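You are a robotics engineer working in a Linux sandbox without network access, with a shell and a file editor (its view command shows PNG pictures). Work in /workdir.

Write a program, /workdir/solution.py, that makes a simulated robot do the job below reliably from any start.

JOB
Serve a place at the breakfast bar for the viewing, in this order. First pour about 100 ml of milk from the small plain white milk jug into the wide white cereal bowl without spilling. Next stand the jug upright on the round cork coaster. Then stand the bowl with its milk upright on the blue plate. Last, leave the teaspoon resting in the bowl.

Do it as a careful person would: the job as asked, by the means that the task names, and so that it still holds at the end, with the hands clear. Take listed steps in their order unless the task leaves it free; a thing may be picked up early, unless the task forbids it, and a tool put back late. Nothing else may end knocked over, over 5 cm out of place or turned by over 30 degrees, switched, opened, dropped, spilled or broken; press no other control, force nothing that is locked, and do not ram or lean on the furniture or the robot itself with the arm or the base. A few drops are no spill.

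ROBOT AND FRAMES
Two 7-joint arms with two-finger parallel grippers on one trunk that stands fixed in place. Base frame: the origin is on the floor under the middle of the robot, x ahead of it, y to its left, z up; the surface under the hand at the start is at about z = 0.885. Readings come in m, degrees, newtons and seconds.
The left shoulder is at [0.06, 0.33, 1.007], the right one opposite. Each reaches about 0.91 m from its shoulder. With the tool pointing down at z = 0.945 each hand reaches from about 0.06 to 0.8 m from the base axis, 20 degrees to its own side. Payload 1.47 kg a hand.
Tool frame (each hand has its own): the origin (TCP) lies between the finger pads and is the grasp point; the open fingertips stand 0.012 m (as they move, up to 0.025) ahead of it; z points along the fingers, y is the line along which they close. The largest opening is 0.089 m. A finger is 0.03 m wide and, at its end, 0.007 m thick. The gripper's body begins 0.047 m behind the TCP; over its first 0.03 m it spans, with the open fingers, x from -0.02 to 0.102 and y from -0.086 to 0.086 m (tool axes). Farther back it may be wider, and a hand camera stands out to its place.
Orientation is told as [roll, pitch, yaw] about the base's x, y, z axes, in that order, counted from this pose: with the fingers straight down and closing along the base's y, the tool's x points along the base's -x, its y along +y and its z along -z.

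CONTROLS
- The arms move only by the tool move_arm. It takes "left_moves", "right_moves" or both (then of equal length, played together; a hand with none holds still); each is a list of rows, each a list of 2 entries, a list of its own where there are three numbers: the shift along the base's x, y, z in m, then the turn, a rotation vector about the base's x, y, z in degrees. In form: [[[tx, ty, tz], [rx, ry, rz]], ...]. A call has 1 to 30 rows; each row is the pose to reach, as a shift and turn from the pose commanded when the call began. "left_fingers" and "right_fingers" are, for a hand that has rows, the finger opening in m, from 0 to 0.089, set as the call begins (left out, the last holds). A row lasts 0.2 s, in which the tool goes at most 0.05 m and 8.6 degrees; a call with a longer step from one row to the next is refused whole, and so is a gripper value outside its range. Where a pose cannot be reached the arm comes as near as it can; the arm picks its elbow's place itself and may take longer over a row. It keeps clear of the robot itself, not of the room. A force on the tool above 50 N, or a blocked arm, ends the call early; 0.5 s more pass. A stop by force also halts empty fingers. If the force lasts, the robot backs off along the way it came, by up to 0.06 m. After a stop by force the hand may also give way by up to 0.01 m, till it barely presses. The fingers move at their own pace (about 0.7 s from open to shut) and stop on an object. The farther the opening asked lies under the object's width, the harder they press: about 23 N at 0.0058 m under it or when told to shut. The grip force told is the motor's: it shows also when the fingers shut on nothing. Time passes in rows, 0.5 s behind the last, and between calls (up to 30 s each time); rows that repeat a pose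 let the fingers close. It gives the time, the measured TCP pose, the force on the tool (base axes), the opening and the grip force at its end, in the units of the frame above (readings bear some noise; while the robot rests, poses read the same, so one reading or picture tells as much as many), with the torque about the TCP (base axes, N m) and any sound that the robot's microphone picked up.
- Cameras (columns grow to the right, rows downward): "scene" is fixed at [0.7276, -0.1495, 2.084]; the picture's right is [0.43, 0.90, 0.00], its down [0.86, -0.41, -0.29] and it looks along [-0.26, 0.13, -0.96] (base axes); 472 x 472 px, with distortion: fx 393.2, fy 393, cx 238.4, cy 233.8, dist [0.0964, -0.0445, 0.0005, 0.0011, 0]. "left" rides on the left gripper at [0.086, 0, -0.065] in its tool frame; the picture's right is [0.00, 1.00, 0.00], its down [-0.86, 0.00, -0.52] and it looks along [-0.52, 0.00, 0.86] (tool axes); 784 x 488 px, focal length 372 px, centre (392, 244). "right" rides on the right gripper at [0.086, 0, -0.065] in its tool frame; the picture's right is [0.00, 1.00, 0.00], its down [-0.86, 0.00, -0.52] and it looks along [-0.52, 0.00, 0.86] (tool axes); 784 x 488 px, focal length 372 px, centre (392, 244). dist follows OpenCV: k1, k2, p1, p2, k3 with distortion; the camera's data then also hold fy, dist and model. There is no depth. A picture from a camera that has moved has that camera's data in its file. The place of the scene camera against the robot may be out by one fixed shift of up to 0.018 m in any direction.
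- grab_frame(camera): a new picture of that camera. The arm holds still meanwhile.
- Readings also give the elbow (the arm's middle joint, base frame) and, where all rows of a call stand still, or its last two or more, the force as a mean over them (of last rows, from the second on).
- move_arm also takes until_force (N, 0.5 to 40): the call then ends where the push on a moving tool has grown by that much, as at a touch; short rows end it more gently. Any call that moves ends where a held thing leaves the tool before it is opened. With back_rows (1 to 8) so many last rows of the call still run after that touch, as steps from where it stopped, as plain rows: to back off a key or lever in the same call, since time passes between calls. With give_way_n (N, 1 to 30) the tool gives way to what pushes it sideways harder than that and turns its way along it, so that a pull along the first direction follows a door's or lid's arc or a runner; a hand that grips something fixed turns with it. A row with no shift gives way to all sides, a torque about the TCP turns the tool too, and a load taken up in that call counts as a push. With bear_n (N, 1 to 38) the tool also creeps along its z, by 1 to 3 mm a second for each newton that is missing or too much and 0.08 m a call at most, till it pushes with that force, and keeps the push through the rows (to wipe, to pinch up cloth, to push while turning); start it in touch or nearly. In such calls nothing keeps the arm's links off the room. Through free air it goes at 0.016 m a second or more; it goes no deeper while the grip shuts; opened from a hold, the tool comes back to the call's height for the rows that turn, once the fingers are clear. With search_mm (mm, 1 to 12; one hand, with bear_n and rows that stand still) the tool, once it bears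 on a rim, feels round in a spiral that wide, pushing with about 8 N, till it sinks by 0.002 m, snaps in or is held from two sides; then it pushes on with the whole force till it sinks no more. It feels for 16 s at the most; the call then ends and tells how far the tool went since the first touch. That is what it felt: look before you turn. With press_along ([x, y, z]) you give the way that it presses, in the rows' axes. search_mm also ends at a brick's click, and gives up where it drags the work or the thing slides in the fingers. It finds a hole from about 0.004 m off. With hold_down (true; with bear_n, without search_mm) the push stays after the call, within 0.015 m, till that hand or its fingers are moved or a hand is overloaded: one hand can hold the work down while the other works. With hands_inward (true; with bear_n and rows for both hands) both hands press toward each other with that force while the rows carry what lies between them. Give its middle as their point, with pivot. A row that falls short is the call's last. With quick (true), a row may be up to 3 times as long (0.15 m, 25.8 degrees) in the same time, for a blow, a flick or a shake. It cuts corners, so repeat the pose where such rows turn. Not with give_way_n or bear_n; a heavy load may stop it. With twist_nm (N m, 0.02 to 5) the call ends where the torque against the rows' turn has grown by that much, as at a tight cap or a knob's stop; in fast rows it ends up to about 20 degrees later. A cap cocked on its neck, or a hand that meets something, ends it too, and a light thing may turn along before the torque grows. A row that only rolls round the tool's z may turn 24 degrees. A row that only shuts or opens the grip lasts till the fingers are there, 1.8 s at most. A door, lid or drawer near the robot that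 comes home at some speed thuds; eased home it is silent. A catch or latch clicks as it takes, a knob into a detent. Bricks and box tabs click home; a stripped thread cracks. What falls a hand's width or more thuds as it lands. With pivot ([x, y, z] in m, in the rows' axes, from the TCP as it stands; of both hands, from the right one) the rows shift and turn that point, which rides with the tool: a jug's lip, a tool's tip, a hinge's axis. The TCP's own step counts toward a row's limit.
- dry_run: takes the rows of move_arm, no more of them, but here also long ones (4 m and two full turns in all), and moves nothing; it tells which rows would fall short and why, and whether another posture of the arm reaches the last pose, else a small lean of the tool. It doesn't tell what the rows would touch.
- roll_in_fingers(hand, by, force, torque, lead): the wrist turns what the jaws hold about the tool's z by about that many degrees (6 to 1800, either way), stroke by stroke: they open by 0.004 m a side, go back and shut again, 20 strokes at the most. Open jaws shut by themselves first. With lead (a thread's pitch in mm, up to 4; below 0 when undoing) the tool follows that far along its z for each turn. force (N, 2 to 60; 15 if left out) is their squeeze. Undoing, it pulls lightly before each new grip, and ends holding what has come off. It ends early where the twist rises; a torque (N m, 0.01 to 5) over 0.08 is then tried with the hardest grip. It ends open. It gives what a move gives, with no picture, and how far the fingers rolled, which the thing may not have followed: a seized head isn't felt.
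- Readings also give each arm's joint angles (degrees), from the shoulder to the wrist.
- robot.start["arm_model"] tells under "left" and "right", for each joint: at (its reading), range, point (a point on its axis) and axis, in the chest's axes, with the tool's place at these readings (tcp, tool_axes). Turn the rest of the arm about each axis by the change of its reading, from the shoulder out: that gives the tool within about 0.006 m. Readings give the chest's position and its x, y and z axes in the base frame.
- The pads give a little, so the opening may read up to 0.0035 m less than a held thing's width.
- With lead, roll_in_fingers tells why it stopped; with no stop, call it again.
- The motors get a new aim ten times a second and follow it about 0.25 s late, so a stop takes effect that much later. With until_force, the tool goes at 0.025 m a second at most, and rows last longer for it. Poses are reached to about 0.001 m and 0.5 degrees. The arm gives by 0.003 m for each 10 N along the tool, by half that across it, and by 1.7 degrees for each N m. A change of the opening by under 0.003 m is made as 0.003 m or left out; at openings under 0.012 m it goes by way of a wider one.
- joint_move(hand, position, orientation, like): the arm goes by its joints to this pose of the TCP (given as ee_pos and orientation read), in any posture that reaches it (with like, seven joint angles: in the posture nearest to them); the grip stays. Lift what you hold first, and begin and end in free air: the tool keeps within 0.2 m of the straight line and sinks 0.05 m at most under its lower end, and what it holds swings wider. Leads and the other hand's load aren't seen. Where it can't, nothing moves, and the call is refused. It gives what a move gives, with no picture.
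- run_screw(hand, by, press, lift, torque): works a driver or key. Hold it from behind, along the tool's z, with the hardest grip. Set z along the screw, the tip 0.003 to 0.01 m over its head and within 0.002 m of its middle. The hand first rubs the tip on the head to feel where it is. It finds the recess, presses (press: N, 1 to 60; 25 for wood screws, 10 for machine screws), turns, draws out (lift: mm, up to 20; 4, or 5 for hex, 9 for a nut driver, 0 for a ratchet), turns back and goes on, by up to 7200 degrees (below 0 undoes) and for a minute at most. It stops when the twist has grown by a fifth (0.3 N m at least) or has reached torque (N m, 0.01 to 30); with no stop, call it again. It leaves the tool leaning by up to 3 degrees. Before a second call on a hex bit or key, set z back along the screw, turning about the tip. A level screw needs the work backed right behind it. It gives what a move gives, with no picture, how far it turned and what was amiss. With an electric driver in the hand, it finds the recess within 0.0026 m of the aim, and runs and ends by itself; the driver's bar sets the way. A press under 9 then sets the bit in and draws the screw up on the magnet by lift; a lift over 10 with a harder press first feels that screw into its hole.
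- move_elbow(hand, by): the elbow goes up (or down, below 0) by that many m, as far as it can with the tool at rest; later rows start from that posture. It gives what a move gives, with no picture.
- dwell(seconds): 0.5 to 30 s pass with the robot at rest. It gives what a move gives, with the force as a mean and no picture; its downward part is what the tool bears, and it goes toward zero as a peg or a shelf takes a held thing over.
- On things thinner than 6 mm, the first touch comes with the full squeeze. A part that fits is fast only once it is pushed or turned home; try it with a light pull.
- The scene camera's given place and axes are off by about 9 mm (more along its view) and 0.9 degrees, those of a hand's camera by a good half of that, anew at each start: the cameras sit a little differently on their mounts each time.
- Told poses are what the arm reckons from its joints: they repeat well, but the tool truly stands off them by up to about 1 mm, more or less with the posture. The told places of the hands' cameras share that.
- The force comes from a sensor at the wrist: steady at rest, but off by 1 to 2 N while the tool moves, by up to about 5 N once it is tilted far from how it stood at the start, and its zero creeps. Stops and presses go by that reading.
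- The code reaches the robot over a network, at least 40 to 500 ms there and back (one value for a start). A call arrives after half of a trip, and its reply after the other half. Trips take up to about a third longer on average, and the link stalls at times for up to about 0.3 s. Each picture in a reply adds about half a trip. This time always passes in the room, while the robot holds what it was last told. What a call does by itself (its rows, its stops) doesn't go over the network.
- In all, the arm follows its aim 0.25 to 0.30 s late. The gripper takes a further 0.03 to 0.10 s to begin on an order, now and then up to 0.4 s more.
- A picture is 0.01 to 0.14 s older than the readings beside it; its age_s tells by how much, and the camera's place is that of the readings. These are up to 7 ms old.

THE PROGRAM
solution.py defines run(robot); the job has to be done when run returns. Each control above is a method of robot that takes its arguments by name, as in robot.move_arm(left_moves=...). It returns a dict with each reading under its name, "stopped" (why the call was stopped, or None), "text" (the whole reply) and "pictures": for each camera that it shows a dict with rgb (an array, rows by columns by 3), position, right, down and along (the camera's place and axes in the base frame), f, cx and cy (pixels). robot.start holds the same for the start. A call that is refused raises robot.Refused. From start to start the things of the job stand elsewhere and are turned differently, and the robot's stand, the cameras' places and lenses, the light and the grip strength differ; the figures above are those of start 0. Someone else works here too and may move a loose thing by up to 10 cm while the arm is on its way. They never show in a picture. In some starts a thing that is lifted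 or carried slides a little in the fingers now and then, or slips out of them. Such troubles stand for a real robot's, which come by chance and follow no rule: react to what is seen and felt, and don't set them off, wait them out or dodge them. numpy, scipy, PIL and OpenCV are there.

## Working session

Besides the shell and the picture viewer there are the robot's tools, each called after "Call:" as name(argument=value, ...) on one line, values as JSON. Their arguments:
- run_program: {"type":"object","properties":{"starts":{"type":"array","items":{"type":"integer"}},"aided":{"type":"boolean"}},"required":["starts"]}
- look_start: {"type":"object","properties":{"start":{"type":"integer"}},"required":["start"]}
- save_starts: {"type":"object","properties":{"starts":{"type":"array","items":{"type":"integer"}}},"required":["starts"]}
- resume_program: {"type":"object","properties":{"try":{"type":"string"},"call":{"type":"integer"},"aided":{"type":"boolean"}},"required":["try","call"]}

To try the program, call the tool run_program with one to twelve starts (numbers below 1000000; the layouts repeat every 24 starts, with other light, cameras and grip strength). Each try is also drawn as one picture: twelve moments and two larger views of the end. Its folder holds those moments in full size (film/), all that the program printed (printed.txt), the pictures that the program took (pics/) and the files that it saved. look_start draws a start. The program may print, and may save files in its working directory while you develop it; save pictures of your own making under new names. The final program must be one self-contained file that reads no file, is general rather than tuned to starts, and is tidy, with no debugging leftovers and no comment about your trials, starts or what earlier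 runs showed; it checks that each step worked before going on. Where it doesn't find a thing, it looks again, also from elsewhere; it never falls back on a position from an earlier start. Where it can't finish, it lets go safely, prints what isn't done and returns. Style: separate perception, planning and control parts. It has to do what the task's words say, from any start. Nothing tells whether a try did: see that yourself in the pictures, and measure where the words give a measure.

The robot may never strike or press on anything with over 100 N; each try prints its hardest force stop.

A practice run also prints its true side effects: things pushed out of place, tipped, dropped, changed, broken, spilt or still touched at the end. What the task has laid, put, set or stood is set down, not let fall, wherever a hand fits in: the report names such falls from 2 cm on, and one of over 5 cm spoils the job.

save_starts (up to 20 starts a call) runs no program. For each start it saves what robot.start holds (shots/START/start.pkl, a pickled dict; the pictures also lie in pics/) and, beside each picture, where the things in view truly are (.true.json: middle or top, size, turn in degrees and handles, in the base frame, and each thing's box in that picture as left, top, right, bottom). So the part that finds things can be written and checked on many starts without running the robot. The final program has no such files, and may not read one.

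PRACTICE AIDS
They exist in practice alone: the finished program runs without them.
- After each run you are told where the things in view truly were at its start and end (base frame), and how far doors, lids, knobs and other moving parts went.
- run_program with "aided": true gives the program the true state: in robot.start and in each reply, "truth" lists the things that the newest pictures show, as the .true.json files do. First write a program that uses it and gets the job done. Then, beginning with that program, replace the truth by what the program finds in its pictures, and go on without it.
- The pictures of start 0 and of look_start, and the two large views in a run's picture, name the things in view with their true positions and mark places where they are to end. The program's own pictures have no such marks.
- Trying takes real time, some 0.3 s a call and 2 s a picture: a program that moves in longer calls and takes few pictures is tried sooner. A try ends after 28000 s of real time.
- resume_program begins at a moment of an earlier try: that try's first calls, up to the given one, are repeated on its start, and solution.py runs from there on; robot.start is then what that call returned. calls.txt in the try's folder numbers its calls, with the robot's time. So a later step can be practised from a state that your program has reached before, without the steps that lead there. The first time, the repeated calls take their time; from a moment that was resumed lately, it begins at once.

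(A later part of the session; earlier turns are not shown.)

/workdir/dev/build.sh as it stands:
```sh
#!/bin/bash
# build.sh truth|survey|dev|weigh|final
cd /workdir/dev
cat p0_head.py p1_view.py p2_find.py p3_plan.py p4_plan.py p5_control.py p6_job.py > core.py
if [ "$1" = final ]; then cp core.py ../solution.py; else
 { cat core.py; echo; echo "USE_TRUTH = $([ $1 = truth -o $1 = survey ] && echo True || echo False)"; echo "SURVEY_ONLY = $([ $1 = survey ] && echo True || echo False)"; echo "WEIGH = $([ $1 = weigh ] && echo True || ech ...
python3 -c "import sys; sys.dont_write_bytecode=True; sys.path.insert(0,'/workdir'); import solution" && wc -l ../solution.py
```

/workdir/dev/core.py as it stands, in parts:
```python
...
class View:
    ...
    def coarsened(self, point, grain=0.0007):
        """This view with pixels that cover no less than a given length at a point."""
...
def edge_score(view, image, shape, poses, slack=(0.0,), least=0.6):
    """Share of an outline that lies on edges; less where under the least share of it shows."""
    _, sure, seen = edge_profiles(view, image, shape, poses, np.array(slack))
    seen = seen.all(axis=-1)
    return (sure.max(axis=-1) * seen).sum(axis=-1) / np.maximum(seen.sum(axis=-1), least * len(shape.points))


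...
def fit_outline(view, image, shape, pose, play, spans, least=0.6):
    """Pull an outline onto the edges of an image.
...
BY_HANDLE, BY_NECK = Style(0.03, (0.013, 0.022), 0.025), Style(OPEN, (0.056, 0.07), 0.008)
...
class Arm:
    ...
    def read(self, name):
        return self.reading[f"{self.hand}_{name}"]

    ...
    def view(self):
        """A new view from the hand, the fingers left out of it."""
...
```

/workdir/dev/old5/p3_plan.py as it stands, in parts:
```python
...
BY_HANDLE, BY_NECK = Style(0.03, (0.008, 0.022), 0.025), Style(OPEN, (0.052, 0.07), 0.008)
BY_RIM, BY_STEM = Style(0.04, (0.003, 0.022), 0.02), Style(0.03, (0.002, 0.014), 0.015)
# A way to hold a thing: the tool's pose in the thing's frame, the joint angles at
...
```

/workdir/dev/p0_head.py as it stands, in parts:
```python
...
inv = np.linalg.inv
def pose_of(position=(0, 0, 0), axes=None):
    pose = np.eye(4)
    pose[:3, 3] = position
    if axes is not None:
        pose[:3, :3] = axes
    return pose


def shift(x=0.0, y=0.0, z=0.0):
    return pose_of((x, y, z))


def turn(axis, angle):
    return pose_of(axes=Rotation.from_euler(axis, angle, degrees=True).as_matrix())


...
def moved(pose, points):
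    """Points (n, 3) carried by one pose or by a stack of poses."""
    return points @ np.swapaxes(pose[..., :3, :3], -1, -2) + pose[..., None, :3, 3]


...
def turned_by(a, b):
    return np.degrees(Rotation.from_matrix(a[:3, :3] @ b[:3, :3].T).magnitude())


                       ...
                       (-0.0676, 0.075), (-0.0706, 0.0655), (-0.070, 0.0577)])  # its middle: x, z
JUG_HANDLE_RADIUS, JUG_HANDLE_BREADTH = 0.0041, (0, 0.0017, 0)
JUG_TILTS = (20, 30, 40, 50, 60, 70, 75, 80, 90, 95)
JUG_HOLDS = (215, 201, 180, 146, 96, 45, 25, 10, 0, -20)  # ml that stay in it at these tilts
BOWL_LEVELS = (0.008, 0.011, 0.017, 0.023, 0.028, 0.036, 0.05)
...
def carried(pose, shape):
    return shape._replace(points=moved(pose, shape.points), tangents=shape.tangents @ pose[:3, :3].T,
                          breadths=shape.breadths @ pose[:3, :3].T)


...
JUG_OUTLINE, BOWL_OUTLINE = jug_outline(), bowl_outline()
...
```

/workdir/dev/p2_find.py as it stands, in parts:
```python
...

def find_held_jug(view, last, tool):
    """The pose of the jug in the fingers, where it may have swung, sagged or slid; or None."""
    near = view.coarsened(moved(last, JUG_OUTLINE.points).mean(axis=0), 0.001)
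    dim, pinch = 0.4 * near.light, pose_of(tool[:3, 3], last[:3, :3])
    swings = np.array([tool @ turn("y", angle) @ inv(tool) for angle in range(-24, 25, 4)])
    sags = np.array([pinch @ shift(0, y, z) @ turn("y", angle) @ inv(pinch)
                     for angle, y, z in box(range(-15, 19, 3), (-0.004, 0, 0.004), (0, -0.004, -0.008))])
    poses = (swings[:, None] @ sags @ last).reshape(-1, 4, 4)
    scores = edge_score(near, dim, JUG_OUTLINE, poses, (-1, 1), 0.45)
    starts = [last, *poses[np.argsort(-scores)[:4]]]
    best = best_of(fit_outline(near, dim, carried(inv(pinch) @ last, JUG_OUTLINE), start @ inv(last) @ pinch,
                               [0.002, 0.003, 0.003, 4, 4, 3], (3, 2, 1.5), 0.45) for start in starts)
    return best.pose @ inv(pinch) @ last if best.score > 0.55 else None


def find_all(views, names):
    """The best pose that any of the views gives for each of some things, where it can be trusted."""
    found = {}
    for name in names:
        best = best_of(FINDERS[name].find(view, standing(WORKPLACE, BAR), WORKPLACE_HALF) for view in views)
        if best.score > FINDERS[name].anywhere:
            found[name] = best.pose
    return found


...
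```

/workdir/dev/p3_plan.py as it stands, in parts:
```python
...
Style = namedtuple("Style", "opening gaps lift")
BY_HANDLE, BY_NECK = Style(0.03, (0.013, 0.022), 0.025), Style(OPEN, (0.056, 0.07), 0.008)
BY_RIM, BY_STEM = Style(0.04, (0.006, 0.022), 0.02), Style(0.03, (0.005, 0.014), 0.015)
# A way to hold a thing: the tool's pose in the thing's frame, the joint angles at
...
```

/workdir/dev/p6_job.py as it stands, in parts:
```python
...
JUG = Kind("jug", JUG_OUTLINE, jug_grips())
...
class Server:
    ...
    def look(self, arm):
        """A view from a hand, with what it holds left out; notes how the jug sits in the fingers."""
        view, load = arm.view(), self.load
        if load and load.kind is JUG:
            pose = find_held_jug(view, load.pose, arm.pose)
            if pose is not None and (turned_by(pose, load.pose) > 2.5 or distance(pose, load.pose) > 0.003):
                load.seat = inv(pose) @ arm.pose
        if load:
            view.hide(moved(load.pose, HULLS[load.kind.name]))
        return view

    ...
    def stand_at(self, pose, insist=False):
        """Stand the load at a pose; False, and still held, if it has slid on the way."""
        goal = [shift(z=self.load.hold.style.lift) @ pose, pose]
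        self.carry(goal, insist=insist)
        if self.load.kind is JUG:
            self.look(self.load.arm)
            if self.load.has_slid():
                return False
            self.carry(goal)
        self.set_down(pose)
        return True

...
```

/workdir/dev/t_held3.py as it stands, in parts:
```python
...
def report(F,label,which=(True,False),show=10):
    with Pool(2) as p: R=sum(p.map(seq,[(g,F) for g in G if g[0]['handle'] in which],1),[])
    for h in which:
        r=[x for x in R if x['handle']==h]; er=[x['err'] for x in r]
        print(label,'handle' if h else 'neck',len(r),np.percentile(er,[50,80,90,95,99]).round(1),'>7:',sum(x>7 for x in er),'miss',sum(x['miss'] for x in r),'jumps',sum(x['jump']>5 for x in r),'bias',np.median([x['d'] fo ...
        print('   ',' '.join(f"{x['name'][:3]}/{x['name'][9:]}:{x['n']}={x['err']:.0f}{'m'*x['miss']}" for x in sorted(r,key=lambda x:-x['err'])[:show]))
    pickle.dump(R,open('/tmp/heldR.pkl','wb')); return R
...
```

```bash
cd /workdir/dev; export OMP_NUM_THREADS=1 OPENBLAS_NUM_THREADS=1; cat > sub.py <<'EOF'
def sub(f,a,b):
    s=open(f).read(); assert s.count(a)==1,(f,a,s.count(a)); open(f,'w').write(s.replace(a,b))
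def between(f,a,b,new):
    s=open(f).read(); i=s.index(a); j=s.index(b,i); open(f,'w').write(s[:i]+new+s[j:])
EOF
python3 - <<'EOF'
from sub import *
between('p2_find.py','def find_held_jug','def find_all','''def find_held_jug(view, last, tool):
    """The pose of the jug, whose handle may have swung or slid along its bow in the fingers; or None.

    Shade inside the jug can look like its rim, so sharp edges and small changes are preferred.
    """
    near = view.coarsened(moved(last, JUG_OUTLINE.points).mean(axis=0), 0.001)
    dim, pinch, eye = 0.4 * near.light, pose_of(tool[:3, 3], last[:3, :3]), last @ shift(*JUG_EYE)
    sharp, shape = dim - cv2.GaussianBlur(dim, (0, 0), 2), carried(inv(pinch) @ last, JUG_OUTLINE)
    swings = np.array([tool @ turn("y", swing) @ inv(tool) @ pinch @ turn("z", yaw) @ inv(pinch)
                       for swing in range(-16, 17, 4) for yaw in (-5, 0, 5)])
    sags = np.array([eye @ shift(z=z) @ turn("y", sag) @ inv(eye)
                     for sag in range(-3, 22, 3) for z in (-0.003, 0, 0.003)])
    trials = (swings[:, None] @ sags @ pinch).reshape(-1, 4, 4)
    likely = trials[np.argsort(-edge_score(near, dim, shape, trials, (-1, 1), 0.45))[:4]]
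    fits = [fit_outline(near, dim, shape, start, [0.002] * 3 + [4] * 3, (3, 2, 1.5), 0.45)
            for start in (pinch, *likely)]
    best = max(fits, key=lambda fit: fit.score - 0.02 * turned_by(fit.pose, pinch)
               + edge_score(near, sharp, shape, fit.pose, (-0.6, 0.6), 0.45))
    return best.pose @ inv(pinch) @ last if best.score > 0.5 else None


''')
sub('p0_head.py','JUG_HANDLE_RADIUS, JUG_HANDLE_BREADTH = 0.0041, (0, 0.0017, 0)\n','JUG_HANDLE_RADIUS, JUG_HANDLE_BREADTH = 0.0041, (0, 0.0017, 0)\nJUG_EYE = (-0.047, 0, 0.063)  # the centre of the handle\'s bow\n')
sub('p6_job.py','        if load and load.kind is JUG:\n','        if load and load.hold.style is BY_HANDLE:\n')
sub('p6_job.py','        if self.load.kind is JUG:\n','        if self.load.hold.style is BY_HANDLE:\n')
EOF
python3 - <<'EOF'
from t_held3 import *
report(base,'new',which=(True,))
EOF
./build.sh dev; cd ../runs/042_start105; grep -E "PLAN|FAIL|way |GAP|release|in hand|held jug" detail.txt | cut -c1-170 | sed -n 22,70p
```

```text
new handle 595 [2.  2.9 3.6 4.3 5.9] >7: 4 miss 0 jumps 77 bias [0.1 0.8 0.1] lip [2.4 5.5 7.1] 0.07s
    029/5:33=9 029/5:34=9 028/6:28=8 040/98:12=7 042/112:20=7 032/22:11=6 028/6:26=6 042/115:26=6 040/99:18=6 033/73:20=5
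2252 ../solution.py
   [74] pic18 in hand s0.85 turn [-0.  0.  0.] tilt 3 true 1
   pic18 held jug tilt 1/3 off [ 3. -7. -4.] gap 0.0148
   [83] way 0.21/0.20 s1.7 foot mm [ 94  94  94  94  94  94  95  95  96  96  97 107] [ 13  30  64 104 -96  22  84]
   [86] pic19 in hand s0.83 turn [-0.  0.  1.] tilt 24 true 21
   pic19 held jug tilt 21/24 off [ 11. -22. -20.] gap 0.0148
   [86] way 0.22/0.20 s1.4 foot mm [107  96  96  95  95  95  94  94  94  94  94  94] [  18   64   64   68 -146   13   99]
   [90] pic20 in hand s0.85 turn [-1.  1. -0.] tilt 3 true 1
   pic20 held jug tilt 1/2 off [ 3. -6. -4.] gap 0.0148
   [99] way 0.21/0.19 s1.7 foot mm [ 94  94  94  94  94  95  95  95  96  96  97 107] [ 11  32  67 104 -97  24  84]
   [102] pic21 in hand s0.84 turn [-4.  0.  2.] tilt 27 true 25
   pic21 held jug tilt 25/27 off [ 13. -26. -24.] gap 0.0144
[102] t=213 PLAN jug left pitch 11 skew 85 cost 6.8 goal (0.4366,-0.3996,0.979) h-150
   [104] pic22 in hand s0.83 turn [ 1.  1. -0.] tilt 27 true 25
   pic22 held jug tilt 25/27 off [ 10. -24. -22.] gap 0.0144
[104] t=216 PLAN jug left pitch 11 skew 85 cost 3.6 goal (0.8490,-0.1494,0.911) h-90
   [104] way 0.45/0.43 s3.5 foot mm [107 106 106 106 106 106 106 107 107 107 107 107] [ 13  43  47  75 -92  53  92]
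   [108] pic23 in hand s0.83 turn [-3.  0.  1.] tilt 29 true 26
   pic23 held jug tilt 26/29 off [ 31.  -3. -26.] gap 0.0144
   [108] way 0.23/0.18 s103.4 foot mm [108  91  74  57  40  32  32  32  31  31  31  31] [  22   76   35   31 -119   32  100]
   [108] FAIL no way there
Setback: left hand to [ 0.86 -0.09  0.98]: no way there
[109] t=227 PLAN jug left pitch 11 skew 84 cost 8.8 stop (0.6700,-0.2000,0.885) h-90
   [109] way 0.09/0.01 s1.8 foot mm [108 106 104 102 100  99  97  95  93  92  90  25] [  20   44   35   88 -128   57  130]
   [112] pic24 in hand s0.88 turn [1. 0. 2.] tilt 7 true 5
   pic24 held jug tilt 5/8 off [15. -2. -8.] gap 0.0144
   [115] release jug dz 5.9 gap 0.0144
[124] t=254 PLAN jug left pitch 43 skew 20 cost 7.1 stop (0.6802,-0.2041,0.885) h-45
   [138] way 0.00/0.01 s0.9 foot mm [8 8 8 8 8 8 8 8 8 8 8 8] [ 53  44 -16  71 -13  21  31]
   [141] pic31 in hand s0.88 turn [-2.  2. -1.] tilt 3 true 0
   pic31 held jug tilt 0/3 off [ 5.  0. -2.] gap 0.062
   [143] release jug dz 1.9 gap 0.062
[146] t=301 PLAN jug right pitch 18 skew 90 cost 2.3 goal (0.8551,-0.1508,0.911) h-45
   [162] way 0.19/0.15 s1.9 foot mm [25 25 25 25 39 56 70 80 88 92 94 98] [ 137  -25 -130  100   49   29  -87]
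   [164] GAP ('jug', 0.0156) -> 0.0132
   [165] pic36 in hand s0.52 MISS true 27
   pic36 held jug tilt 27/14 off [  7.  10. -31.] gap 0.0132
   [165] way 0.22/0.17 s1.1 foot mm [98 65 38 32 31 31 31 31 31 31 31 31] [ 150  -59 -111   88   53   -2 -110]
   [167] GAP ('jug', 0.0132) -> 0.0124
   [168] pic37 in hand s0.44 MISS true 21
   pic37 held jug tilt 21/0 off [  1.   6. -27.] gap 0.0124
   [171] release jug dz 17.4 gap 0.0128
[181] t=358 PLAN bowl right pitch 70 skew -80 cost 0.3 goal (0.3438,-0.0352,0.918) h60
   [196] way 0.43/0.37 s0.2 foot mm [22 22 22 23 48 48 48 48 48 48 48 33] [ 30 -22  33 136  -9  61  -4]
   [202] release bowl dz 1.1 gap 0.012
[213] t=414 PLAN spoon left pitch 90 skew 180 cost 2.0 goal (0.3792,0.2121,0.910) h-97
   [228] way 0.09/0.06 s1.2 foot mm [55 55 55 55 55 51 46 41 35 30 25 25] [ 28 -24 -10 145  -5  59 104]
   [231] way 0.27/0.22 s0.9 foot mm [ 25  55  84 102 102 102 102 102 102 114 126 132] [ 38  -9   8 114   2  75 129]
   [237] release spoon dz -5.4 gap 0.008
```

```bash
cd /workdir/runs/042_start115; grep -n "PLAN spoon" detail.txt | head -1; awk '/PLAN spoon/{f=1} f' detail.txt | cut -c1-190; cd ../042_start116; echo; awk '/PLAN spoon/{f=1} f' detail.txt | cut -c1-190; cd ../042_start113; echo; awk '/PLAN spoon/{f=1} f' detail.txt | cut -c1-190
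```

```text
102:[154] t=315 PLAN spoon left pitch 75 skew 0 cost 2.2 goal (0.3379,0.2122,0.910) h-87
[154] t=315 PLAN spoon left pitch 75 skew 0 cost 2.2 goal (0.3379,0.2122,0.910) h-87
   [158] pic38 spoon:  (0.3296,0.4173,0.885) h-37 s0.80 d3 err [ 0.6 -0.7  0. ] -0
   [160] pic39 spoon:  (0.3295,0.4176,0.885) h-38 s0.81 d0 err [ 0.5 -0.4  0. ] -1
   [164] pic40 close spoon 0.88 d0.6 true-exp [-0.7  0.   0. ] 1 tilt 0
   [166] pic41 close spoon 0.83 d0.8 true-exp [-0.7  0.   0. ] 1 tilt 0
   [168] shut gap 0.0079 force 28.0 F [0.0, 0.1, -0.4] z 0.9146
   [169] way 0.21/0.20 s0.7 foot mm [15 15 15 15 15 15 15 15 15 15 23 25] [ 50 -48 -39 156 -16  60 -59]
   STOPPED stopped in row 11 (left hand): the held thing left the tool; the commanded pose is now the measured one
Setback: stopped in row 11 (left hand): the held thing left the tool; the commanded pose is now the measured one
   [179] pic42 spoon:  (0.3507,0.3025,0.885) h-66 s0.68 d61 err [-1.3  0.5  4. ] -2
[179] t=359 PLAN spoon left pitch 90 skew 180 cost 1.7 goal (0.3507,0.2125,0.910) h-90
   [187] shut gap 0.0029 force 24.4 F [-0.2, 0.5, 0.1] z 0.9112
   [195] pic43 spoon:  (0.3610,0.3090,0.885) h-44 s0.72 d12 err [ 0. -0.  3.] 3
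[195] t=395 PLAN spoon left pitch 75 skew 0 cost 3.0 goal (0.4225,0.2020,0.910) h-107
   [203] shut gap 0.0029 force 24.2 F [-0.6, -0.2, 2.4] z 0.9157
   [211] pic44 spoon:  (0.3506,0.3016,0.885) h-67 s0.62 d13 err [-0.4  0.6  4. ] -3
[211] t=431 PLAN spoon left pitch 75 skew 0 cost 1.8 goal (0.3506,0.2125,0.910) h-90
   [219] shut gap 0.0079 force 28.2 F [-0.2, -0.2, 0.4] z 0.9140
   [220] way 0.09/0.09 s0.5 foot mm [16 16 16 16 16 16 16 16 23 23 23 25] [ 60 -50 -47 153 -23  61 -57]
   [222] way 0.28/0.22 s0.5 foot mm [ 24  41  53  73  94 101 101 101 101 101 113 131] [ 81 -23 -34 127  -3  62 -41]
   pic45 held spoon tilt 90/0 off [  3.   0. -12.] gap 0.0029
   [225] pic45 bowl:  (0.3507,-0.0381,0.898) h0 s0.78 d1 err [-0.3  0.9 -0.4] 0
   [228] release spoon dz -3.8 gap 0.0029
   [235] pic46 bowl:  (0.3499,-0.0375,0.898) h0 s0.93 d1 err [-1.1  1.5  0.1] 0
   pic46 spoon in bowl 0.284242
Done, with about 96 ml of milk in the bowl
clock 484.1 calls 236 pics 46 cpu 72

[134] t=293 PLAN spoon left pitch 75 skew 180 cost 3.3 goal (0.5066,0.2591,0.910) h-103
   [138] pic33 spoon:  (0.5136,0.3600,0.885) h161 s0.64 d18 err [-0.4 -0.   0. ] 0
[138] t=302 PLAN spoon left pitch 75 skew 180 cost 3.0 goal (0.4951,0.2616,0.910) h-101
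   [144] pic34 spoon:  (0.5131,0.3599,0.885) h161 s0.64 d0 err [-0.9 -0.1  0. ] 0
   [146] pic35 spoon:  (0.5139,0.3602,0.885) h161 s0.74 d1 err [-0.1  0.2  0. ] 0
   [150] pic36 close spoon 0.84 d0.5 true-exp [-0.2  0.1  0. ] -0 tilt 0
   [152] pic37 close spoon 0.85 d1.2 true-exp [-0.2  0.1  0. ] -0 tilt 0
   [154] shut gap 0.0067 force 27.4 F [-0.2, -0.3, -0.1] z 0.9147
   [155] way 0.10/0.09 s2.0 foot mm [15 15 15 15 15 15 15 15 18 23 23 25] [ 34  -3 -19 126 -19  59 103]
   [157] way 0.26/0.22 s1.7 foot mm [ 25  41  60  80 101 101 101 101 101 101 116 131] [ 44   6  -4  97 -13  85 122]
   pic38 held spoon tilt 0/0 off [1. 0. 0.] gap 0.0067
   [160] pic38 bowl:  (0.4504,0.0161,0.898) h0 s0.45 d2 err [ 0.4  0.1 -0. ] 0
   [163] release spoon dz 1.0 gap 0.0067
   [170] pic39 bowl:  (0.4500,0.0151,0.898) h0 s0.94 d1 err [-0.  -0.9  0.2] 0
   pic39 spoon in bowl 0.3264805
Done, with about 102 ml of milk in the bowl
clock 368.8 calls 171 pics 39 cpu 63

[117] t=234 PLAN spoon left pitch 90 skew 180 cost 1.3 goal (0.3014,0.4059,0.910) h-79
   [121] pic30 spoon:  (0.3031,0.3974,0.885) h180 s0.74 d1 err [ 1.1 -0.6  0. ] 1
   [123] pic31 spoon:  (0.3031,0.3973,0.885) h180 s0.78 d0 err [ 1.1 -0.7  0. ] 1
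   [127] pic32 close spoon 0.84 d0.4 true-exp [ 1.1 -0.7  0. ] -1 tilt 0
   [129] pic33 close spoon 0.80 d0.7 true-exp [ 1.1 -0.7  0. ] -1 tilt 0
   [131] shut gap 0.0080 force 27.9 F [0.7, 0.0, 1.3] z 0.9116
Setback: the spoon isn't in the fingers
   [142] pic34 FALLEN (0.3049,0.3981,0.885) h179 slope -0 true r0.243 z[-0.001  0.015] tilt 5 yaw -180.0 err [ 1. -1. -1.]
[142] t=276 PLAN spoon left pitch 90 skew 180 cost 1.2 goal (0.3033,0.4063,0.910) h-79
   [149] shut gap 0.0080 force 28.1 F [0.0, 0.3, 0.3] z 0.9106
   [150] way 0.02/0.04 s1.0 foot mm [16 16 16 19 23 23 23 23 23 23 23 25] [-38 -44  14 158  11  66  69]
   [152] way 0.27/0.22 s0.8 foot mm [ 25  27  36  48  60  79 100 100 100 100 105 130] [-28 -45  36 134  25  86  98]
   pic36 held spoon tilt 5/0 off [ 1. -0. -1.] gap 0.008
   [155] pic36 bowl:  (0.3491,0.1628,0.898) h0 s0.52 d3 err [0.1 0.8 0. ] 0
   [158] release spoon dz -0.4 gap 0.008
   [165] pic37 bowl:  (0.3509,0.1599,0.898) h0 s0.94 d4 err [ 0.9 -2.1  0.3] 0
   pic37 spoon in bowl 0.38057894
Done, with about 100 ml of milk in the bowl
clock 332.4 calls 166 pics 37 cpu 48
```

```bash
cd /workdir/runs; grep -h "shut gap 0.00[0-5]" */detail.txt | awk '{print $4}' | sort | uniq -c; grep -h "release .* gap 0.00[0-5]" */detail.txt | awk '{print $3,$7}' | sort | uniq -c; grep -h -i "left the tool" -A3 0[234]*/calls.txt | head -5; grep -ho "finger_gap: -\?0.00[0-2][0-9]*" -r . | sort | uniq -c | head
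```

```text
     43 0.0000
      2 0.0024
      1 0.0027
      1 0.0028
      3 0.0029
      1 0.0032
      1 spoon 0.0027
      3 spoon 0.0029
      1 spoon 0.003
      1 spoon 0.0031
      1 spoon 0.0052
```

```bash
cd /workdir/dev; python3 - <<'EOF'
from sub import *
sub('p3_plan.py','Style(0.03, (0.005, 0.014), 0.015)','Style(0.03, (0.002, 0.014), 0.015)')
EOF
./build.sh dev
```

```text
2252 ../solution.py
```

Call:
run_program(starts=[103,117,118,119,120,124,126,127,128,129,130,131], aided=true)

```text
start 103: the program ran to its end; ended at 335 s after 160 calls; force stops 0; side effects: none; picture: runs/043_start103/film.png
truly, at the start (base frame, m): milk jug middle [0.877, 0.027, 0.935], turned -84.0 degrees; cereal bowl middle [0.205, 0.004, 0.919], turned 56.0 degrees; coaster middle [0.589, -0.309, 0.888], turned 32.0 degrees; side plate middle [0.576, 0.223, 0.903], turned -135.0 degrees; teaspoon middle [0.785, 0.376, 0.892], turned -5.0 degrees; dinner plate middle [0.576, 0.223, 0.899], turned -135.0 degrees; round place mat middle [0.576, 0.223, 0.886], turned -135.0 degrees
truly, at the end (base frame, m): milk jug middle [0.571, -0.309, 0.941], turned -179.0 degrees; cereal bowl middle [0.578, 0.223, 0.932], turned 131.0 degrees; coaster middle [0.589, -0.309, 0.888], turned 32.0 degrees; side plate middle [0.576, 0.223, 0.903], turned -135.0 degrees; teaspoon middle [0.582, 0.256, 0.946], turned -99.0 degrees
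truly, parts that move: tap lever turns from 0 (shut) to 50 (open) degrees: 0 at the start, 0 to 0 on the way, 0 at the end
Done, with about 98 ml of milk in the bowl
[L14stop] [L3] ml0/0.02 r124w15 ml10/0.59 r33w50 ml98/0.74 [h1] close-bowl@27:0.49 pick8 streak0.23
clock 334.8 calls 160 pics 37 cpu 47

start 117: the program ran to its end; ended at 425 s after 198 calls; force stops 0; side effects: none; picture: runs/043_start117/film.png
truly, at the start (base frame, m): milk jug middle [0.836, -0.024, 0.935], turned 136.0 degrees; cereal bowl middle [0.289, -0.456, 0.919], turned 178.0 degrees; coaster middle [0.684, -0.325, 0.888], turned -85.0 degrees; side plate middle [0.35, -0.035, 0.903], turned -90.0 degrees; teaspoon middle [0.298, 0.404, 0.892], turned -151.0 degrees; teacup middle [0.595, 0.41, 0.92], turned 110.0 degrees; round place mat middle [0.35, 0.655, 0.887], turned -90.0 degrees; tap lever middle [0.64, 0.545, 0.966], turned to 0.0 degrees (shut 0.0, open 50.0); teacup middle [0.595, 0.2, 0.92], turned -110.0 degrees; teapot lid middle [0.71, 0.303, 0.992], turned -90.0 degrees; washing-up liquid pump middle [0.588, 0.73, 1.043], slid to -0.0 (shut 0.0, open 0.013); tea tray middle [0.66, 0.305, 0.893], turned -90.0 degrees
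truly, at the end (base frame, m): milk jug middle [0.671, -0.312, 0.941], turned 115.0 degrees; cereal bowl middle [0.352, -0.038, 0.932], turned -65.0 degrees; coaster middle [0.684, -0.325, 0.888], turned -85.0 degrees; side plate middle [0.35, -0.035, 0.903], turned -90.0 degrees; teaspoon middle [0.344, -0.004, 0.948], turned -94.0 degrees
truly, parts that move: tap lever turns from 0 (shut) to 50 (open) degrees: 0 at the start, 0 to 0 on the way, 0 at the end; washing-up liquid pump slides from 0 (shut) to 13 (open) mm: -0 at the start, -0 to -0 on the way, -0 at the end
Setback: right hand to [ 0.12 -0.4   1.04]: out of reach
Done, with about 100 ml of milk in the bowl
[L12stop] [R5] bowl@13:moved94 [h2] ml0/0.08 FAIL [h2] ml0/0.06 slid [h2] ml0/0.06 r122w5 ml0/0.06 r31w67 ml78/0.78 gj14.0 r9w20 ml100/0.79 [h1] bowl@30:moved66 pick8 streak0.31
clock 424.9 calls 198 pics 44 cpu 67

start 118: the program ran to its end; ended at 409 s after 199 calls; force stops 0; side effects: none; picture: runs/043_start118/film.png
truly, at the start (base frame, m): milk jug middle [0.821, -0.027, 0.935], turned 65.0 degrees; cereal bowl middle [0.525, -0.397, 0.919], turned -161.0 degrees; coaster middle [0.82, -0.234, 0.888], turned -36.0 degrees; side plate middle [0.5, 0.015, 0.903], turned -90.0 degrees; teaspoon middle [0.585, 0.367, 0.892], turned -83.0 degrees; round place mat middle [0.5, 0.705, 0.887], turned -90.0 degrees; teacup middle [0.745, 0.46, 0.92], turned 110.0 degrees; tap lever middle [0.79, 0.595, 0.966], turned to 0.0 degrees (shut 0.0, open 50.0)
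truly, at the end (base frame, m): milk jug middle [0.82, -0.217, 0.941], turned 87.0 degrees; cereal bowl middle [0.504, 0.014, 0.932], turned -101.0 degrees; coaster middle [0.82, -0.234, 0.888], turned -36.0 degrees; side plate middle [0.5, 0.015, 0.903], turned -90.0 degrees; teaspoon middle [0.512, 0.049, 0.947], turned -102.0 degrees
truly, parts that move: tap lever turns from 0 (shut) to 50 (open) degrees: 0 at the start, 0 to 0 on the way, 0 at the end
Setback: left hand to [ 0.8  -0.17  0.98]: no way there
Done, with about 98 ml of milk in the bowl
[L14] held@9:turn9 [h14] ml0/0.06 r125w0 ml0/0.05 r34w45 ml81/0.81 r14w52 ml98/0.82 [h5] way103 FAIL [h9stop] [R4] held@25:miss0.78 held@26:turn10 [h3] pick8 streak0.46
clock 409.3 calls 199 pics 45 cpu 70

start 119: the program ran to its end; ended at 923 s after 319 calls; force stops 0; side effects: none; picture: runs/043_start119/film.png
truly, at the start (base frame, m): milk jug middle [0.875, -0.189, 0.935], turned -71.0 degrees; cereal bowl middle [0.291, -0.057, 0.919], turned -46.0 degrees; coaster middle [0.711, -0.427, 0.888], turned 59.0 degrees; side plate middle [0.647, 0.152, 0.903], turned -135.0 degrees; teaspoon middle [0.771, 0.473, 0.892], turned 148.0 degrees
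truly, at the end (base frame, m): milk jug middle [0.712, -0.444, 0.941], turned -75.0 degrees; cereal bowl middle [0.648, 0.151, 0.932], turned 15.0 degrees; coaster middle [0.711, -0.427, 0.888], turned 59.0 degrees; side plate middle [0.647, 0.152, 0.903], turned -135.0 degrees; teaspoon middle [0.66, 0.182, 0.946], turned -110.0 degrees
Setback: can't find the spoon
Setback: can't find the spoon
Setback: can't find the spoon
Setback: can't find the spoon
Setback: can't find the spoon
Done, with about 98 ml of milk in the bowl
[R6] ml0/0.06 r124w43 ml10/0.69 r35w103 ml98/0.77 [h1] close-bowl@104:0.50 pick7 streak0.24
clock 923.3 calls 319 pics 114 cpu 441

start 120: the program ran to its end; ended at 294 s after 162 calls; force stops 0; side effects: none; picture: runs/043_start120/film.png
truly, at the start (base frame, m): milk jug middle [0.768, -0.227, 0.935], turned -141.0 degrees; cereal bowl middle [0.538, -0.346, 0.919], turned 100.0 degrees; coaster middle [0.861, 0.002, 0.888], turned -7.0 degrees; side plate middle [0.45, 0.065, 0.903], turned -90.0 degrees; teaspoon middle [0.469, 0.489, 0.892], turned 156.0 degrees; dinner plate middle [0.45, 0.065, 0.899], turned -90.0 degrees; round place mat middle [0.45, 0.065, 0.886], turned -90.0 degrees
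truly, at the end (base frame, m): milk jug middle [0.853, -0.017, 0.941], turned -91.0 degrees; cereal bowl middle [0.45, 0.068, 0.932], turned 161.0 degrees; coaster middle [0.861, 0.002, 0.888], turned -7.0 degrees; side plate middle [0.448, 0.065, 0.903], turned -90.0 degrees; teaspoon middle [0.45, 0.101, 0.946], turned -93.0 degrees
truly, parts that move: tap lever turns from 0 (shut) to 50 (open) degrees: 0 at the start, 0 to 0 on the way, 0 at the end
Done, with about 98 ml of milk in the bowl
[L3] held@9:turn11 [h2] ml0/0.08 gj14.3 r124w0 [h3] ml0/0.09 r32w96 ml81/0.81 r13w12 ml98/0.83 [h2] pick8 streak0.30
clock 294.5 calls 162 pics 36 cpu 37

start 124: the program ran to its end; ended at 380 s after 178 calls; force stops 0; side effects: none; picture: runs/043_start124/film.png
truly, at the start (base frame, m): milk jug middle [0.934, -0.22, 0.935], turned 41.0 degrees; cereal bowl middle [0.327, -0.018, 0.919], turned -178.0 degrees; coaster middle [0.636, -0.266, 0.888], turned -64.0 degrees; side plate middle [0.647, 0.152, 0.903], turned -135.0 degrees; teaspoon middle [0.74, 0.46, 0.892], turned -170.0 degrees
truly, at the end (base frame, m): milk jug middle [0.639, -0.256, 0.941], turned 37.0 degrees; cereal bowl middle [0.647, 0.15, 0.932], turned -118.0 degrees; coaster middle [0.636, -0.266, 0.888], turned -64.0 degrees; side plate middle [0.647, 0.152, 0.903], turned -135.0 degrees; teaspoon middle [0.657, 0.183, 0.946], turned -106.0 degrees
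Done, with about 100 ml of milk in the bowl
[R12stop] [L4] ml0/0.04 r124w24 [h3] ml10/0.52 r35w99 ml89/0.77 r24w5 ml100/0.78 [h6] pick7 streak0.25
clock 379.9 calls 178 pics 41 cpu 41

start 126: the program ran to its end; ended at 485 s after 216 calls; force stops 0; side effects: none; picture: runs/043_start126/film.png
truly, at the start (base frame, m): milk jug middle [0.911, 0.14, 0.935], turned 41.0 degrees; cereal bowl middle [0.404, -0.247, 0.919], turned -65.0 degrees; coaster middle [0.882, -0.043, 0.888], turned -86.0 degrees; side plate middle [0.5, 0.115, 0.903], turned -90.0 degrees; teaspoon middle [0.528, 0.582, 0.892], turned -20.0 degrees; dinner plate middle [0.5, 0.115, 0.899], turned -90.0 degrees; round place mat middle [0.5, 0.115, 0.886], turned -90.0 degrees
truly, at the end (base frame, m): milk jug middle [0.883, -0.018, 0.941], turned 69.0 degrees; cereal bowl middle [0.502, 0.115, 0.932], turned -49.0 degrees; coaster middle [0.882, -0.043, 0.888], turned -86.0 degrees; side plate middle [0.5, 0.115, 0.903], turned -90.0 degrees; teaspoon middle [0.503, 0.147, 0.946], turned -94.0 degrees
Setback: left hand to [ 0.73 -0.06  1.05]: out of reach
Done, with about 100 ml of milk in the bowl
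[L12stop] [L4] ml0/0.08 slid [h9stop] [L7] [h3] ml0/0.06 r126w0 ml0/0.06 r34w101 ml86/0.80 r20w1 ml100/0.82 [h2] FAIL [h5] close-bowl@39:0.49 pick8 streak0.29
clock 484.4 calls 216 pics 49 cpu 56

start 127: the program ran to its end; ended at 397 s after 200 calls; force stops 0; side effects: none; picture: runs/043_start127/film.png
truly, at the start (base frame, m): milk jug middle [0.877, 0.027, 0.935], turned -84.0 degrees; cereal bowl middle [0.205, 0.004, 0.919], turned 56.0 degrees; coaster middle [0.589, -0.309, 0.888], turned 32.0 degrees; side plate middle [0.576, 0.223, 0.903], turned -135.0 degrees; teaspoon middle [0.785, 0.376, 0.892], turned -5.0 degrees
truly, at the end (base frame, m): milk jug middle [0.571, -0.309, 0.941], turned 178.0 degrees; cereal bowl middle [0.58, 0.222, 0.932], turned 131.0 degrees; coaster middle [0.589, -0.309, 0.888], turned 32.0 degrees; side plate middle [0.576, 0.223, 0.903], turned -135.0 degrees; teaspoon middle [0.59, 0.253, 0.946], turned -110.0 degrees
Setback: stopped in row 14 (left hand): the held thing left the tool; the commanded pose is now the measured one
Done, with about 108 ml of milk in the bowl
[L14stop] [L3] ml0/0.06 gj14.8 held@14:turn13 slid [h3] ml0/0.09 gj14.4 slid [h3] ml0/0.06 r118w17 ml12/0.69 r24w111 gj13.3 [h4] ml108/0.80 [h3] close-bowl@32:0.50 gb12.2 pick8 fallen pick8 streak0.28
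clock 396.7 calls 200 pics 44 cpu 74

start 128: the program ran to its end; ended at 272 s after 144 calls; force stops 0; side effects: none; picture: runs/043_start128/film.png
truly, at the start (base frame, m): milk jug middle [0.746, 0.067, 0.935], turned 141.0 degrees; cereal bowl middle [0.469, -0.216, 0.919], turned -123.0 degrees; coaster middle [0.745, -0.103, 0.888], turned -25.0 degrees; side plate middle [0.35, 0.065, 0.903], turned -90.0 degrees; teaspoon middle [0.225, 0.471, 0.892], turned 104.0 degrees; washing-up liquid pump middle [0.588, 0.83, 1.043], slid to -0.0 (shut 0.0, open 0.013); tap lever middle [0.64, 0.645, 0.966], turned to 0.0 degrees (shut 0.0, open 50.0); washing-up liquid bottle middle [0.575, 0.83, 0.946], turned -90.0 degrees; teacup middle [0.595, 0.51, 0.92], turned 110.0 degrees; round place mat middle [0.35, 0.755, 0.887], turned -90.0 degrees; plug middle [0.678, 0.81, 0.901], turned 90.0 degrees; teapot lid middle [0.71, 0.403, 0.992], turned -90.0 degrees; tea bag middle [0.73, 0.545, 0.894]; dinner plate middle [0.35, 0.065, 0.899], turned -90.0 degrees; round place mat middle [0.35, 0.065, 0.886], turned -90.0 degrees; teapot middle [0.71, 0.405, 0.936], turned -90.0 degrees
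truly, at the end (base frame, m): milk jug middle [0.736, -0.09, 0.941], turned 102.0 degrees; cereal bowl middle [0.349, 0.067, 0.932], turned -92.0 degrees; coaster middle [0.745, -0.103, 0.888], turned -25.0 degrees; side plate middle [0.35, 0.065, 0.903], turned -90.0 degrees; teaspoon middle [0.341, 0.094, 0.945], turned -73.0 degrees
truly, parts that move: washing-up liquid pump slides from 0 (shut) to 13 (open) mm: -0 at the start, -0 to -0 on the way, -0 at the end; tap lever turns from 0 (shut) to 50 (open) degrees: 0 at the start, 0 to 0 on the way, 0 at the end
Done, with about 92 ml of milk in the bowl
[L3] ml0/0.08 r125w0 ml10/0.66 r36w92 ml92/0.83 [h1] pick8 streak0.29
clock 272.3 calls 144 pics 33 cpu 37

start 129: the program ran to its end; ended at 525 s after 238 calls; force stops 0; side effects: spilled 7 ml or g; something was spilt; picture: runs/043_start129/film.png
truly, at the start (base frame, m): milk jug middle [0.742, 0.047, 0.935], turned -180.0 degrees; cereal bowl middle [0.364, -0.442, 0.919], turned -31.0 degrees; coaster middle [0.857, -0.149, 0.888], turned -82.0 degrees; side plate middle [0.35, -0.035, 0.903], turned -90.0 degrees; teaspoon middle [0.387, 0.292, 0.892], turned 158.0 degrees; teacup middle [0.595, 0.41, 0.92], turned 110.0 degrees; round place mat middle [0.35, 0.655, 0.887], turned -90.0 degrees; tap lever middle [0.64, 0.545, 0.966], turned to 0.0 degrees (shut 0.0, open 50.0); washing-up liquid pump middle [0.588, 0.73, 1.043], slid to -0.0 (shut 0.0, open 0.013); teacup middle [0.595, 0.2, 0.92], turned -110.0 degrees
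truly, at the end (base frame, m): milk jug middle [0.846, -0.136, 0.941], turned 133.0 degrees; cereal bowl middle [0.352, -0.037, 0.932], turned 13.0 degrees; coaster middle [0.857, -0.149, 0.888], turned -82.0 degrees; side plate middle [0.35, -0.035, 0.903], turned -90.0 degrees; teaspoon middle [0.357, -0.004, 0.946], turned -97.0 degrees
truly, parts that move: tap lever turns from 0 (shut) to 50 (open) degrees: 0 at the start, 0 to 0 on the way, 0 at the end; washing-up liquid pump slides from 0 (shut) to 13 (open) mm: -0 at the start, -0 to -0 on the way, -0 at the end
Setback: right hand to [ 0.8  -0.13  0.97]: stopped in row 3 (right hand): the arm was blocked (forearm on something outside); the commanded pose is now the measured one
Done, with about 104 ml of milk in the bowl
[L12stop] [R6] bowl@13:moved60 [h4] ml0/0.08 r119w14 ml16/0.68 r30w96 ml104/0.79 [h3] gj14.7 [h2] FAIL [h10stop] way11 [L8stop] [L8stop] [R2] bowl@39:moved45 gb11.5 pick8 streak0.45
clock 524.7 calls 238 pics 53 cpu 85

start 130: the program ran to its end; ended at 301 s after 165 calls; force stops 0; side effects: none; picture: runs/043_start130/film.png
truly, at the start (base frame, m): milk jug middle [0.848, -0.151, 0.935], turned -66.0 degrees; cereal bowl middle [0.336, -0.338, 0.919], turned 130.0 degrees; coaster middle [0.791, 0.001, 0.888], turned -92.0 degrees; side plate middle [0.4, 0.065, 0.903], turned -90.0 degrees; teaspoon middle [0.427, 0.317, 0.892], turned -107.0 degrees; dinner plate middle [0.4, 0.065, 0.899], turned -90.0 degrees; round place mat middle [0.4, 0.065, 0.886], turned -90.0 degrees
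truly, at the end (base frame, m): milk jug middle [0.801, -0.013, 0.941], turned -44.0 degrees; cereal bowl middle [0.401, 0.066, 0.932], turned 130.0 degrees; coaster middle [0.791, 0.001, 0.888], turned -92.0 degrees; side plate middle [0.4, 0.065, 0.903], turned -90.0 degrees; teaspoon middle [0.405, 0.098, 0.946], turned -96.0 degrees
Setback: right hand to [0.51 0.08 1.05]: no way there
Done, with about 100 ml of milk in the bowl
[bowl] [R5] way105 FAIL [h7] ml0/0.12 r125w64 ml19/0.72 r44w87 ml100/0.80 [h2] pick8 streak0.39
clock 301.0 calls 165 pics 38 cpu 39

start 131: the program ran to its end; ended at 465 s after 195 calls; force stops 0; side effects: teaspoon was dropped, not set down; picture: runs/043_start131/film.png
truly, at the start (base frame, m): milk jug middle [0.819, -0.227, 0.935], turned 11.0 degrees; cereal bowl middle [0.304, -0.471, 0.919], turned -113.0 degrees; coaster middle [0.657, -0.291, 0.888], turned -115.0 degrees; side plate middle [0.35, -0.135, 0.903], turned -90.0 degrees; teaspoon middle [0.307, 0.294, 0.892], turned 108.0 degrees; dinner plate middle [0.35, -0.135, 0.899], turned -90.0 degrees; round place mat middle [0.35, -0.135, 0.886], turned -90.0 degrees; teacup middle [0.595, 0.1, 0.92], turned -110.0 degrees
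truly, at the end (base frame, m): milk jug middle [0.671, -0.306, 0.941], turned -56.0 degrees; cereal bowl middle [0.351, -0.136, 0.932], turned -53.0 degrees; coaster middle [0.657, -0.291, 0.888], turned -115.0 degrees; side plate middle [0.35, -0.135, 0.903], turned -90.0 degrees; teaspoon middle [0.362, -0.107, 0.946], turned -118.0 degrees
truly, parts that move: tap lever turns from 0 (shut) to 50 (open) degrees: 0 at the start, 0 to 0 on the way, 0 at the end
Setback: stopped in row 11 (right hand): the held thing left the tool; the commanded pose is now the measured one
Setback: stopped in row 23 (left hand): the held thing left the tool; the commanded pose is now the measured one
Done, with about 98 ml of milk in the bowl
[R13stop] [R13stop] jug@9:moved72 [R11stop] [R6] ml0/0.06 slid [h3] ml0/0.07 r122w51 ml10/0.70 r31w74 ml98/0.81 [h1] bowl@30:moved53 pick8 fallenNone streak0.41
clock 465.0 calls 195 pics 45 cpu 82
```

```bash
cd /workdir/runs; ls 043_start131 043_start131/film; awk '/PLAN spoon/{f=1} f' 043_start131/detail.txt | cut -c1-190; echo; awk '/PLAN spoon/{f=1} f' 043_start127/detail.txt | cut -c1-190; echo; grep -E "PLAN|FAIL|way |GAP|release|TIP|MILK|sound|heard|STOP|bowl:" 043_start129/detail.txt | cut -c1-190 | sed -n 1,50p
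```

```text
043_start131:
calls.txt
detail.txt
film
film.png
log.pkl
pics
printed.txt
solution.py

043_start131/film:
00_0s.png
01_23s.png
02_74s.png
03_96s.png
04_122s.png
05_148s.png
06_197s.png
07_236s.png
08_278s.png
09_329s.png
10_409s.png
11_465s.png
[162] t=382 PLAN spoon left pitch 75 skew 0 cost 3.2 goal (0.3876,0.1126,0.910) h-98
   [166] pic39 spoon:  (0.3049,0.2989,0.885) h109 s0.58 d8 err [-2.1  4.9  0. ] 1
   [168] pic40 spoon:  (0.3080,0.2912,0.885) h109 s0.54 d8 err [ 1.  -2.8  0. ] 1
   [172] pic41 close spoon 0.69 d1.8 true-exp [ 3. -0.  0.] -1 tilt 0
   [174] pic42 close spoon 0.61 d1.3 true-exp [ 3. -0.  0.] -1 tilt 0
   [176] shut gap 0.0080 force 27.0 F [-0.5, -0.5, 0.8] z 0.9151
   [177] way 0.39/0.15 s1.3 foot mm [36 15 15 15 15 15 15 18 18 38 43 25] [ 34 -18 -10 142  14  53  97]
   [180] way 0.26/0.22 s0.9 foot mm [ 75  54  83 102 102 102 102 102 102 114 125 132] [ 41  -3   8 110  13  63 126]
   STOPPED stopped in row 23 (left hand): the held thing left the tool; the commanded pose is now the measured one
Setback: stopped in row 23 (left hand): the held thing left the tool; the commanded pose is now the measured one
   [191] pic43 FALLEN False true r0.030 z[0.013 0.108] tilt 37 yaw -118.0 False
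   [194] pic45 bowl:  (0.3519,-0.1361,0.899) h0 s0.93 d1 err [ 0.9 -0.1  1.5] 0
   pic45 spoon in bowl 0.4070651
Done, with about 98 ml of milk in the bowl
clock 465.0 calls 195 pics 45 cpu 82

[148] t=293 PLAN spoon left pitch 75 skew 0 cost 4.1 goal (0.6129,0.4705,0.910) h-98
   [152] pic37 spoon:  (0.7859,0.3771,0.885) h-5 s0.75 d3 err [0.9 1.1 0. ] -0
   [154] pic38 spoon:  (0.7856,0.3756,0.885) h-4 s0.74 d2 err [ 0.6 -0.4  0. ] 1
   [158] pic39 close spoon 0.83 d0.2 true-exp [-0.6  0.4  0. ] -1 tilt 0
   [160] pic40 close spoon 0.74 d1.0 true-exp [-0.6  0.4  0. ] -1 tilt 0
   [162] shut gap 0.0079 force 27.6 F [-0.1, 0.9, 0.9] z 0.9143
   [163] way 0.21/0.19 s0.9 foot mm [23 15 15 15 15 15 15 23 23 23 23 25] [ -33   30   16   82    6   76 -119]
   STOPPED stopped in row 14 (left hand): the held thing left the tool; the commanded pose is now the measured one
Setback: stopped in row 14 (left hand): the held thing left the tool; the commanded pose is now the measured one
   [172] SWING [  6.   2.  -0. 101.   0.  41.  -0.] [-4.7, 1.8, 11.0, 101.5, -1.0, 40.6, 0.6]
   [175] pic41 FALLEN (0.7262,0.4310,0.885) h-32 slope -0 true r0.249 z[-0.004  0.019] tilt 18 yaw -30.0 err [ 4.  5. -2.]
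[175] t=340 PLAN spoon left pitch 75 skew 0 cost 2.9 goal (0.6655,0.4573,0.910) h-110
   [183] shut gap 0.0079 force 27.9 F [-0.2, 0.9, 0.9] z 0.9141
   [184] way 0.07/0.05 s1.3 foot mm [15 15 15 16 20 23 23 23 23 23 23 25] [-19  46   2  55  10  89  51]
   [186] way 0.27/0.22 s1.1 foot mm [ 26  57  91 101 101 101 101 101 109 120 127 131] [-6 17  7 83 12 86 69]
   pic43 held spoon tilt 6/0 off [ 2.  2. -2.] gap 0.0079
   [189] pic43 bowl:  (0.5777,0.2232,0.898) h0 s0.63 d1 err [-1.3  1.2 -0. ] 0
   [192] release spoon dz -5.1 gap 0.0079
   [199] pic44 bowl:  (0.5799,0.2235,0.898) h0 s0.93 d2 err [-0.1  1.5  0.4] 0
   pic44 spoon in bowl 0.28380856
Done, with about 108 ml of milk in the bowl
clock 396.7 calls 200 pics 44 cpu 74

   [10] pic4 bowl:  (0.3640,-0.4421,0.885) h0 s0.87 d637 err [-0.  -0.1  0.1] 0
[10] t=23 PLAN jug left pitch 43 skew 20 cost 11.5 stop (0.7100,-0.0600,0.885) h-45
   [23] way 0.36/0.11 s0.5 foot mm [87 18  8  8  8  8  8  8  8  8  8  8] [ 33  30  -3  94 -16  10  20]
   [27] release jug dz 0.2 gap 0.0621
[30] t=91 PLAN jug right pitch 12 skew 90 cost 5.8 goal (0.2809,-0.4199,0.978) h-15
   [46] way 0.77/0.65 s2.2 foot mm [25 25 25 45 42 25 25 25 25 52 75 98] [  45  -57  -83  107    0   98 -100]
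   [51] pic13 bowl:  (0.4186,-0.4182,0.886) h0 s0.83 d60 err [-0.4 -1.2  0.7] 0
[51] t=144 PLAN jug right pitch 11 skew 87 cost 3.6 goal (0.3355,-0.3959,0.979) h-15
   [51] way 0.05/0.06 s0.9 foot mm [104 104 103 103 103 102 102 102 102 101 101 101] [ 48 -55 -83 111   3  89 -94]
   [53] pic14 bowl:  (0.4187,-0.4179,0.886) h0 s0.76 d0 err [-0.3 -0.9  0.9] 0
   pic14 MILK None [0.0115 0.083 ]
   [53] way 0.22/0.20 s0.8 foot mm [100  97  96  95  95  95  94  94  94  94  94  94] [ 13 -71 -71 153  16  83 -95]
   [66] TIP 90 rest 215->119 weighed 14
   [66] way 0.21/0.19 s1.0 foot mm [ 95  95  95  95  95  95  95  96  96  97  97 100] [ 43 -53 -81 115   5  87 -96]
   [69] pic16 bowl:  (0.4188,-0.4180,0.886) h0 s0.74 d0 err [-0.2 -1.   0.9] 0
   pic16 MILK 15.666666666666671 [0.013  0.6841]
   [69] way 0.22/0.20 s0.8 foot mm [101  96  96  95  95  94  94  94  94  94  94  94] [  9 -70 -69 155  17  82 -97]
   [82] TIP 84 rest 119->30 weighed 96
   [82] way 0.21/0.19 s1.0 foot mm [ 94  94  94  95  95  95  95  96  96  97  97 100] [ 43 -52 -82 114   6  87 -97]
   [85] pic18 bowl:  (0.4189,-0.4184,0.886) h0 s0.81 d0 err [-0.1 -1.4  1.2] 0
   pic18 MILK 103.68750000000011 [0.0293 0.7855]
[85] t=206 PLAN jug right pitch 11 skew 84 cost 2.6 goal (0.8539,-0.1485,0.911) h-15
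   [85] way 0.50/0.50 s2.6 foot mm [100 100 100 100 100 100 100 100 100 100 100 100] [ 142  -63 -114   52    0   66  -73]
   [88] GAP ('jug', 0.0152) -> 0.0147
[89] t=217 PLAN jug right pitch 11 skew 81 cost 1.9 goal (0.8564,-0.1501,0.911) h-15
   [91] way 0.27/0.17 s1.9 foot mm [99 46 33 32 32 32 31 31 31 31 31 31] [ 140  -79 -100   81    4   27  -89]
   STOPPED stopped in row 3 (right hand): the arm was blocked (forearm on something outside); the commanded pose is now the measured one
   [96] FAIL stopped in row 3 (right hand): the arm was blocked (forearm on something outside
[97] t=230 PLAN jug right pitch 11 skew 81 cost 10.1 stop (0.7300,-0.0800,0.885) h15
   [97] way 0.25/0.14 s10.6 foot mm [ 79  93 106 119 132 138 137 127 114 101  88  25] [135 -80 -98  85   1  56 -93]
   [103] release jug dz 4.8 gap 0.0147
[112] t=257 PLAN jug left pitch 43 skew 0 cost 8.3 stop (0.6100,0.0000,0.885) h-30
[118] t=282 PLAN jug left pitch 43 skew 0 cost 7.8 stop (0.6100,0.0000,0.885) h-30
   [131] way 0.17/0.14 s0.4 foot mm [8 8 8 8 8 8 8 8 8 8 8 8] [ 32   9  -2 124  -8  -1   8]
   [134] release jug dz 0.7 gap 0.0621
[137] t=326 PLAN jug right pitch 18 skew 90 cost 2.5 goal (0.8565,-0.1498,0.911) h-45
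   [153] way 0.39/0.35 s1.3 foot mm [25 25 25 25 25 25 25 25 39 64 86 98] [ 130  -29 -121  102   39   24  -81]
   [156] way 0.21/0.17 s0.9 foot mm [97 91 86 79 69 56 40 29 30 30 31 31] [ 151  -61 -110   89   43   -9 -104]
   [161] release jug dz 2.7 gap 0.0156
[171] t=390 PLAN bowl right pitch 70 skew -80 cost 0.3 goal (0.3481,-0.0345,0.918) h60
   [176] pic39 bowl:  (0.4417,-0.3793,0.886) h0 s0.88 d45 err [0.7 1.7 1.1] 0
[176] t=402 PLAN bowl right pitch 70 skew -60 cost 0.3 goal (0.3481,-0.0345,0.918) h45
   [180] pic40 bowl:  (0.4411,-0.3796,0.886) h0 s0.74 d1 err [0.1 1.4 1.1] 0
   [182] pic41 bowl:  (0.4410,-0.3792,0.886) h0 s0.70 d0 err [0.  1.8 0.8] 0
   [190] way 0.38/0.33 s0.2 foot mm [21 21 21 21 23 48 48 48 48 48 48 33] [ 36 -23  27 138 -11  59  -8]
   [192] GAP ('bowl', 0.0124) -> 0.0115
   [195] release bowl dz 2.7 gap 0.0115
   [200] pic45 bowl:  (0.3496,-0.0365,0.898) h0 s0.86 d2 err [-2.4  0.5  0.1] 0
[206] t=457 PLAN spoon left pitch 90 skew 180 cost 1.5 goal (0.3771,0.2120,0.910) h-96
   [221] way 0.09/0.06 s1.2 foot mm [48 48 48 48 48 42 37 31 26 23 23 25] [ 28 -25 -10 146  -5  59 105]
```

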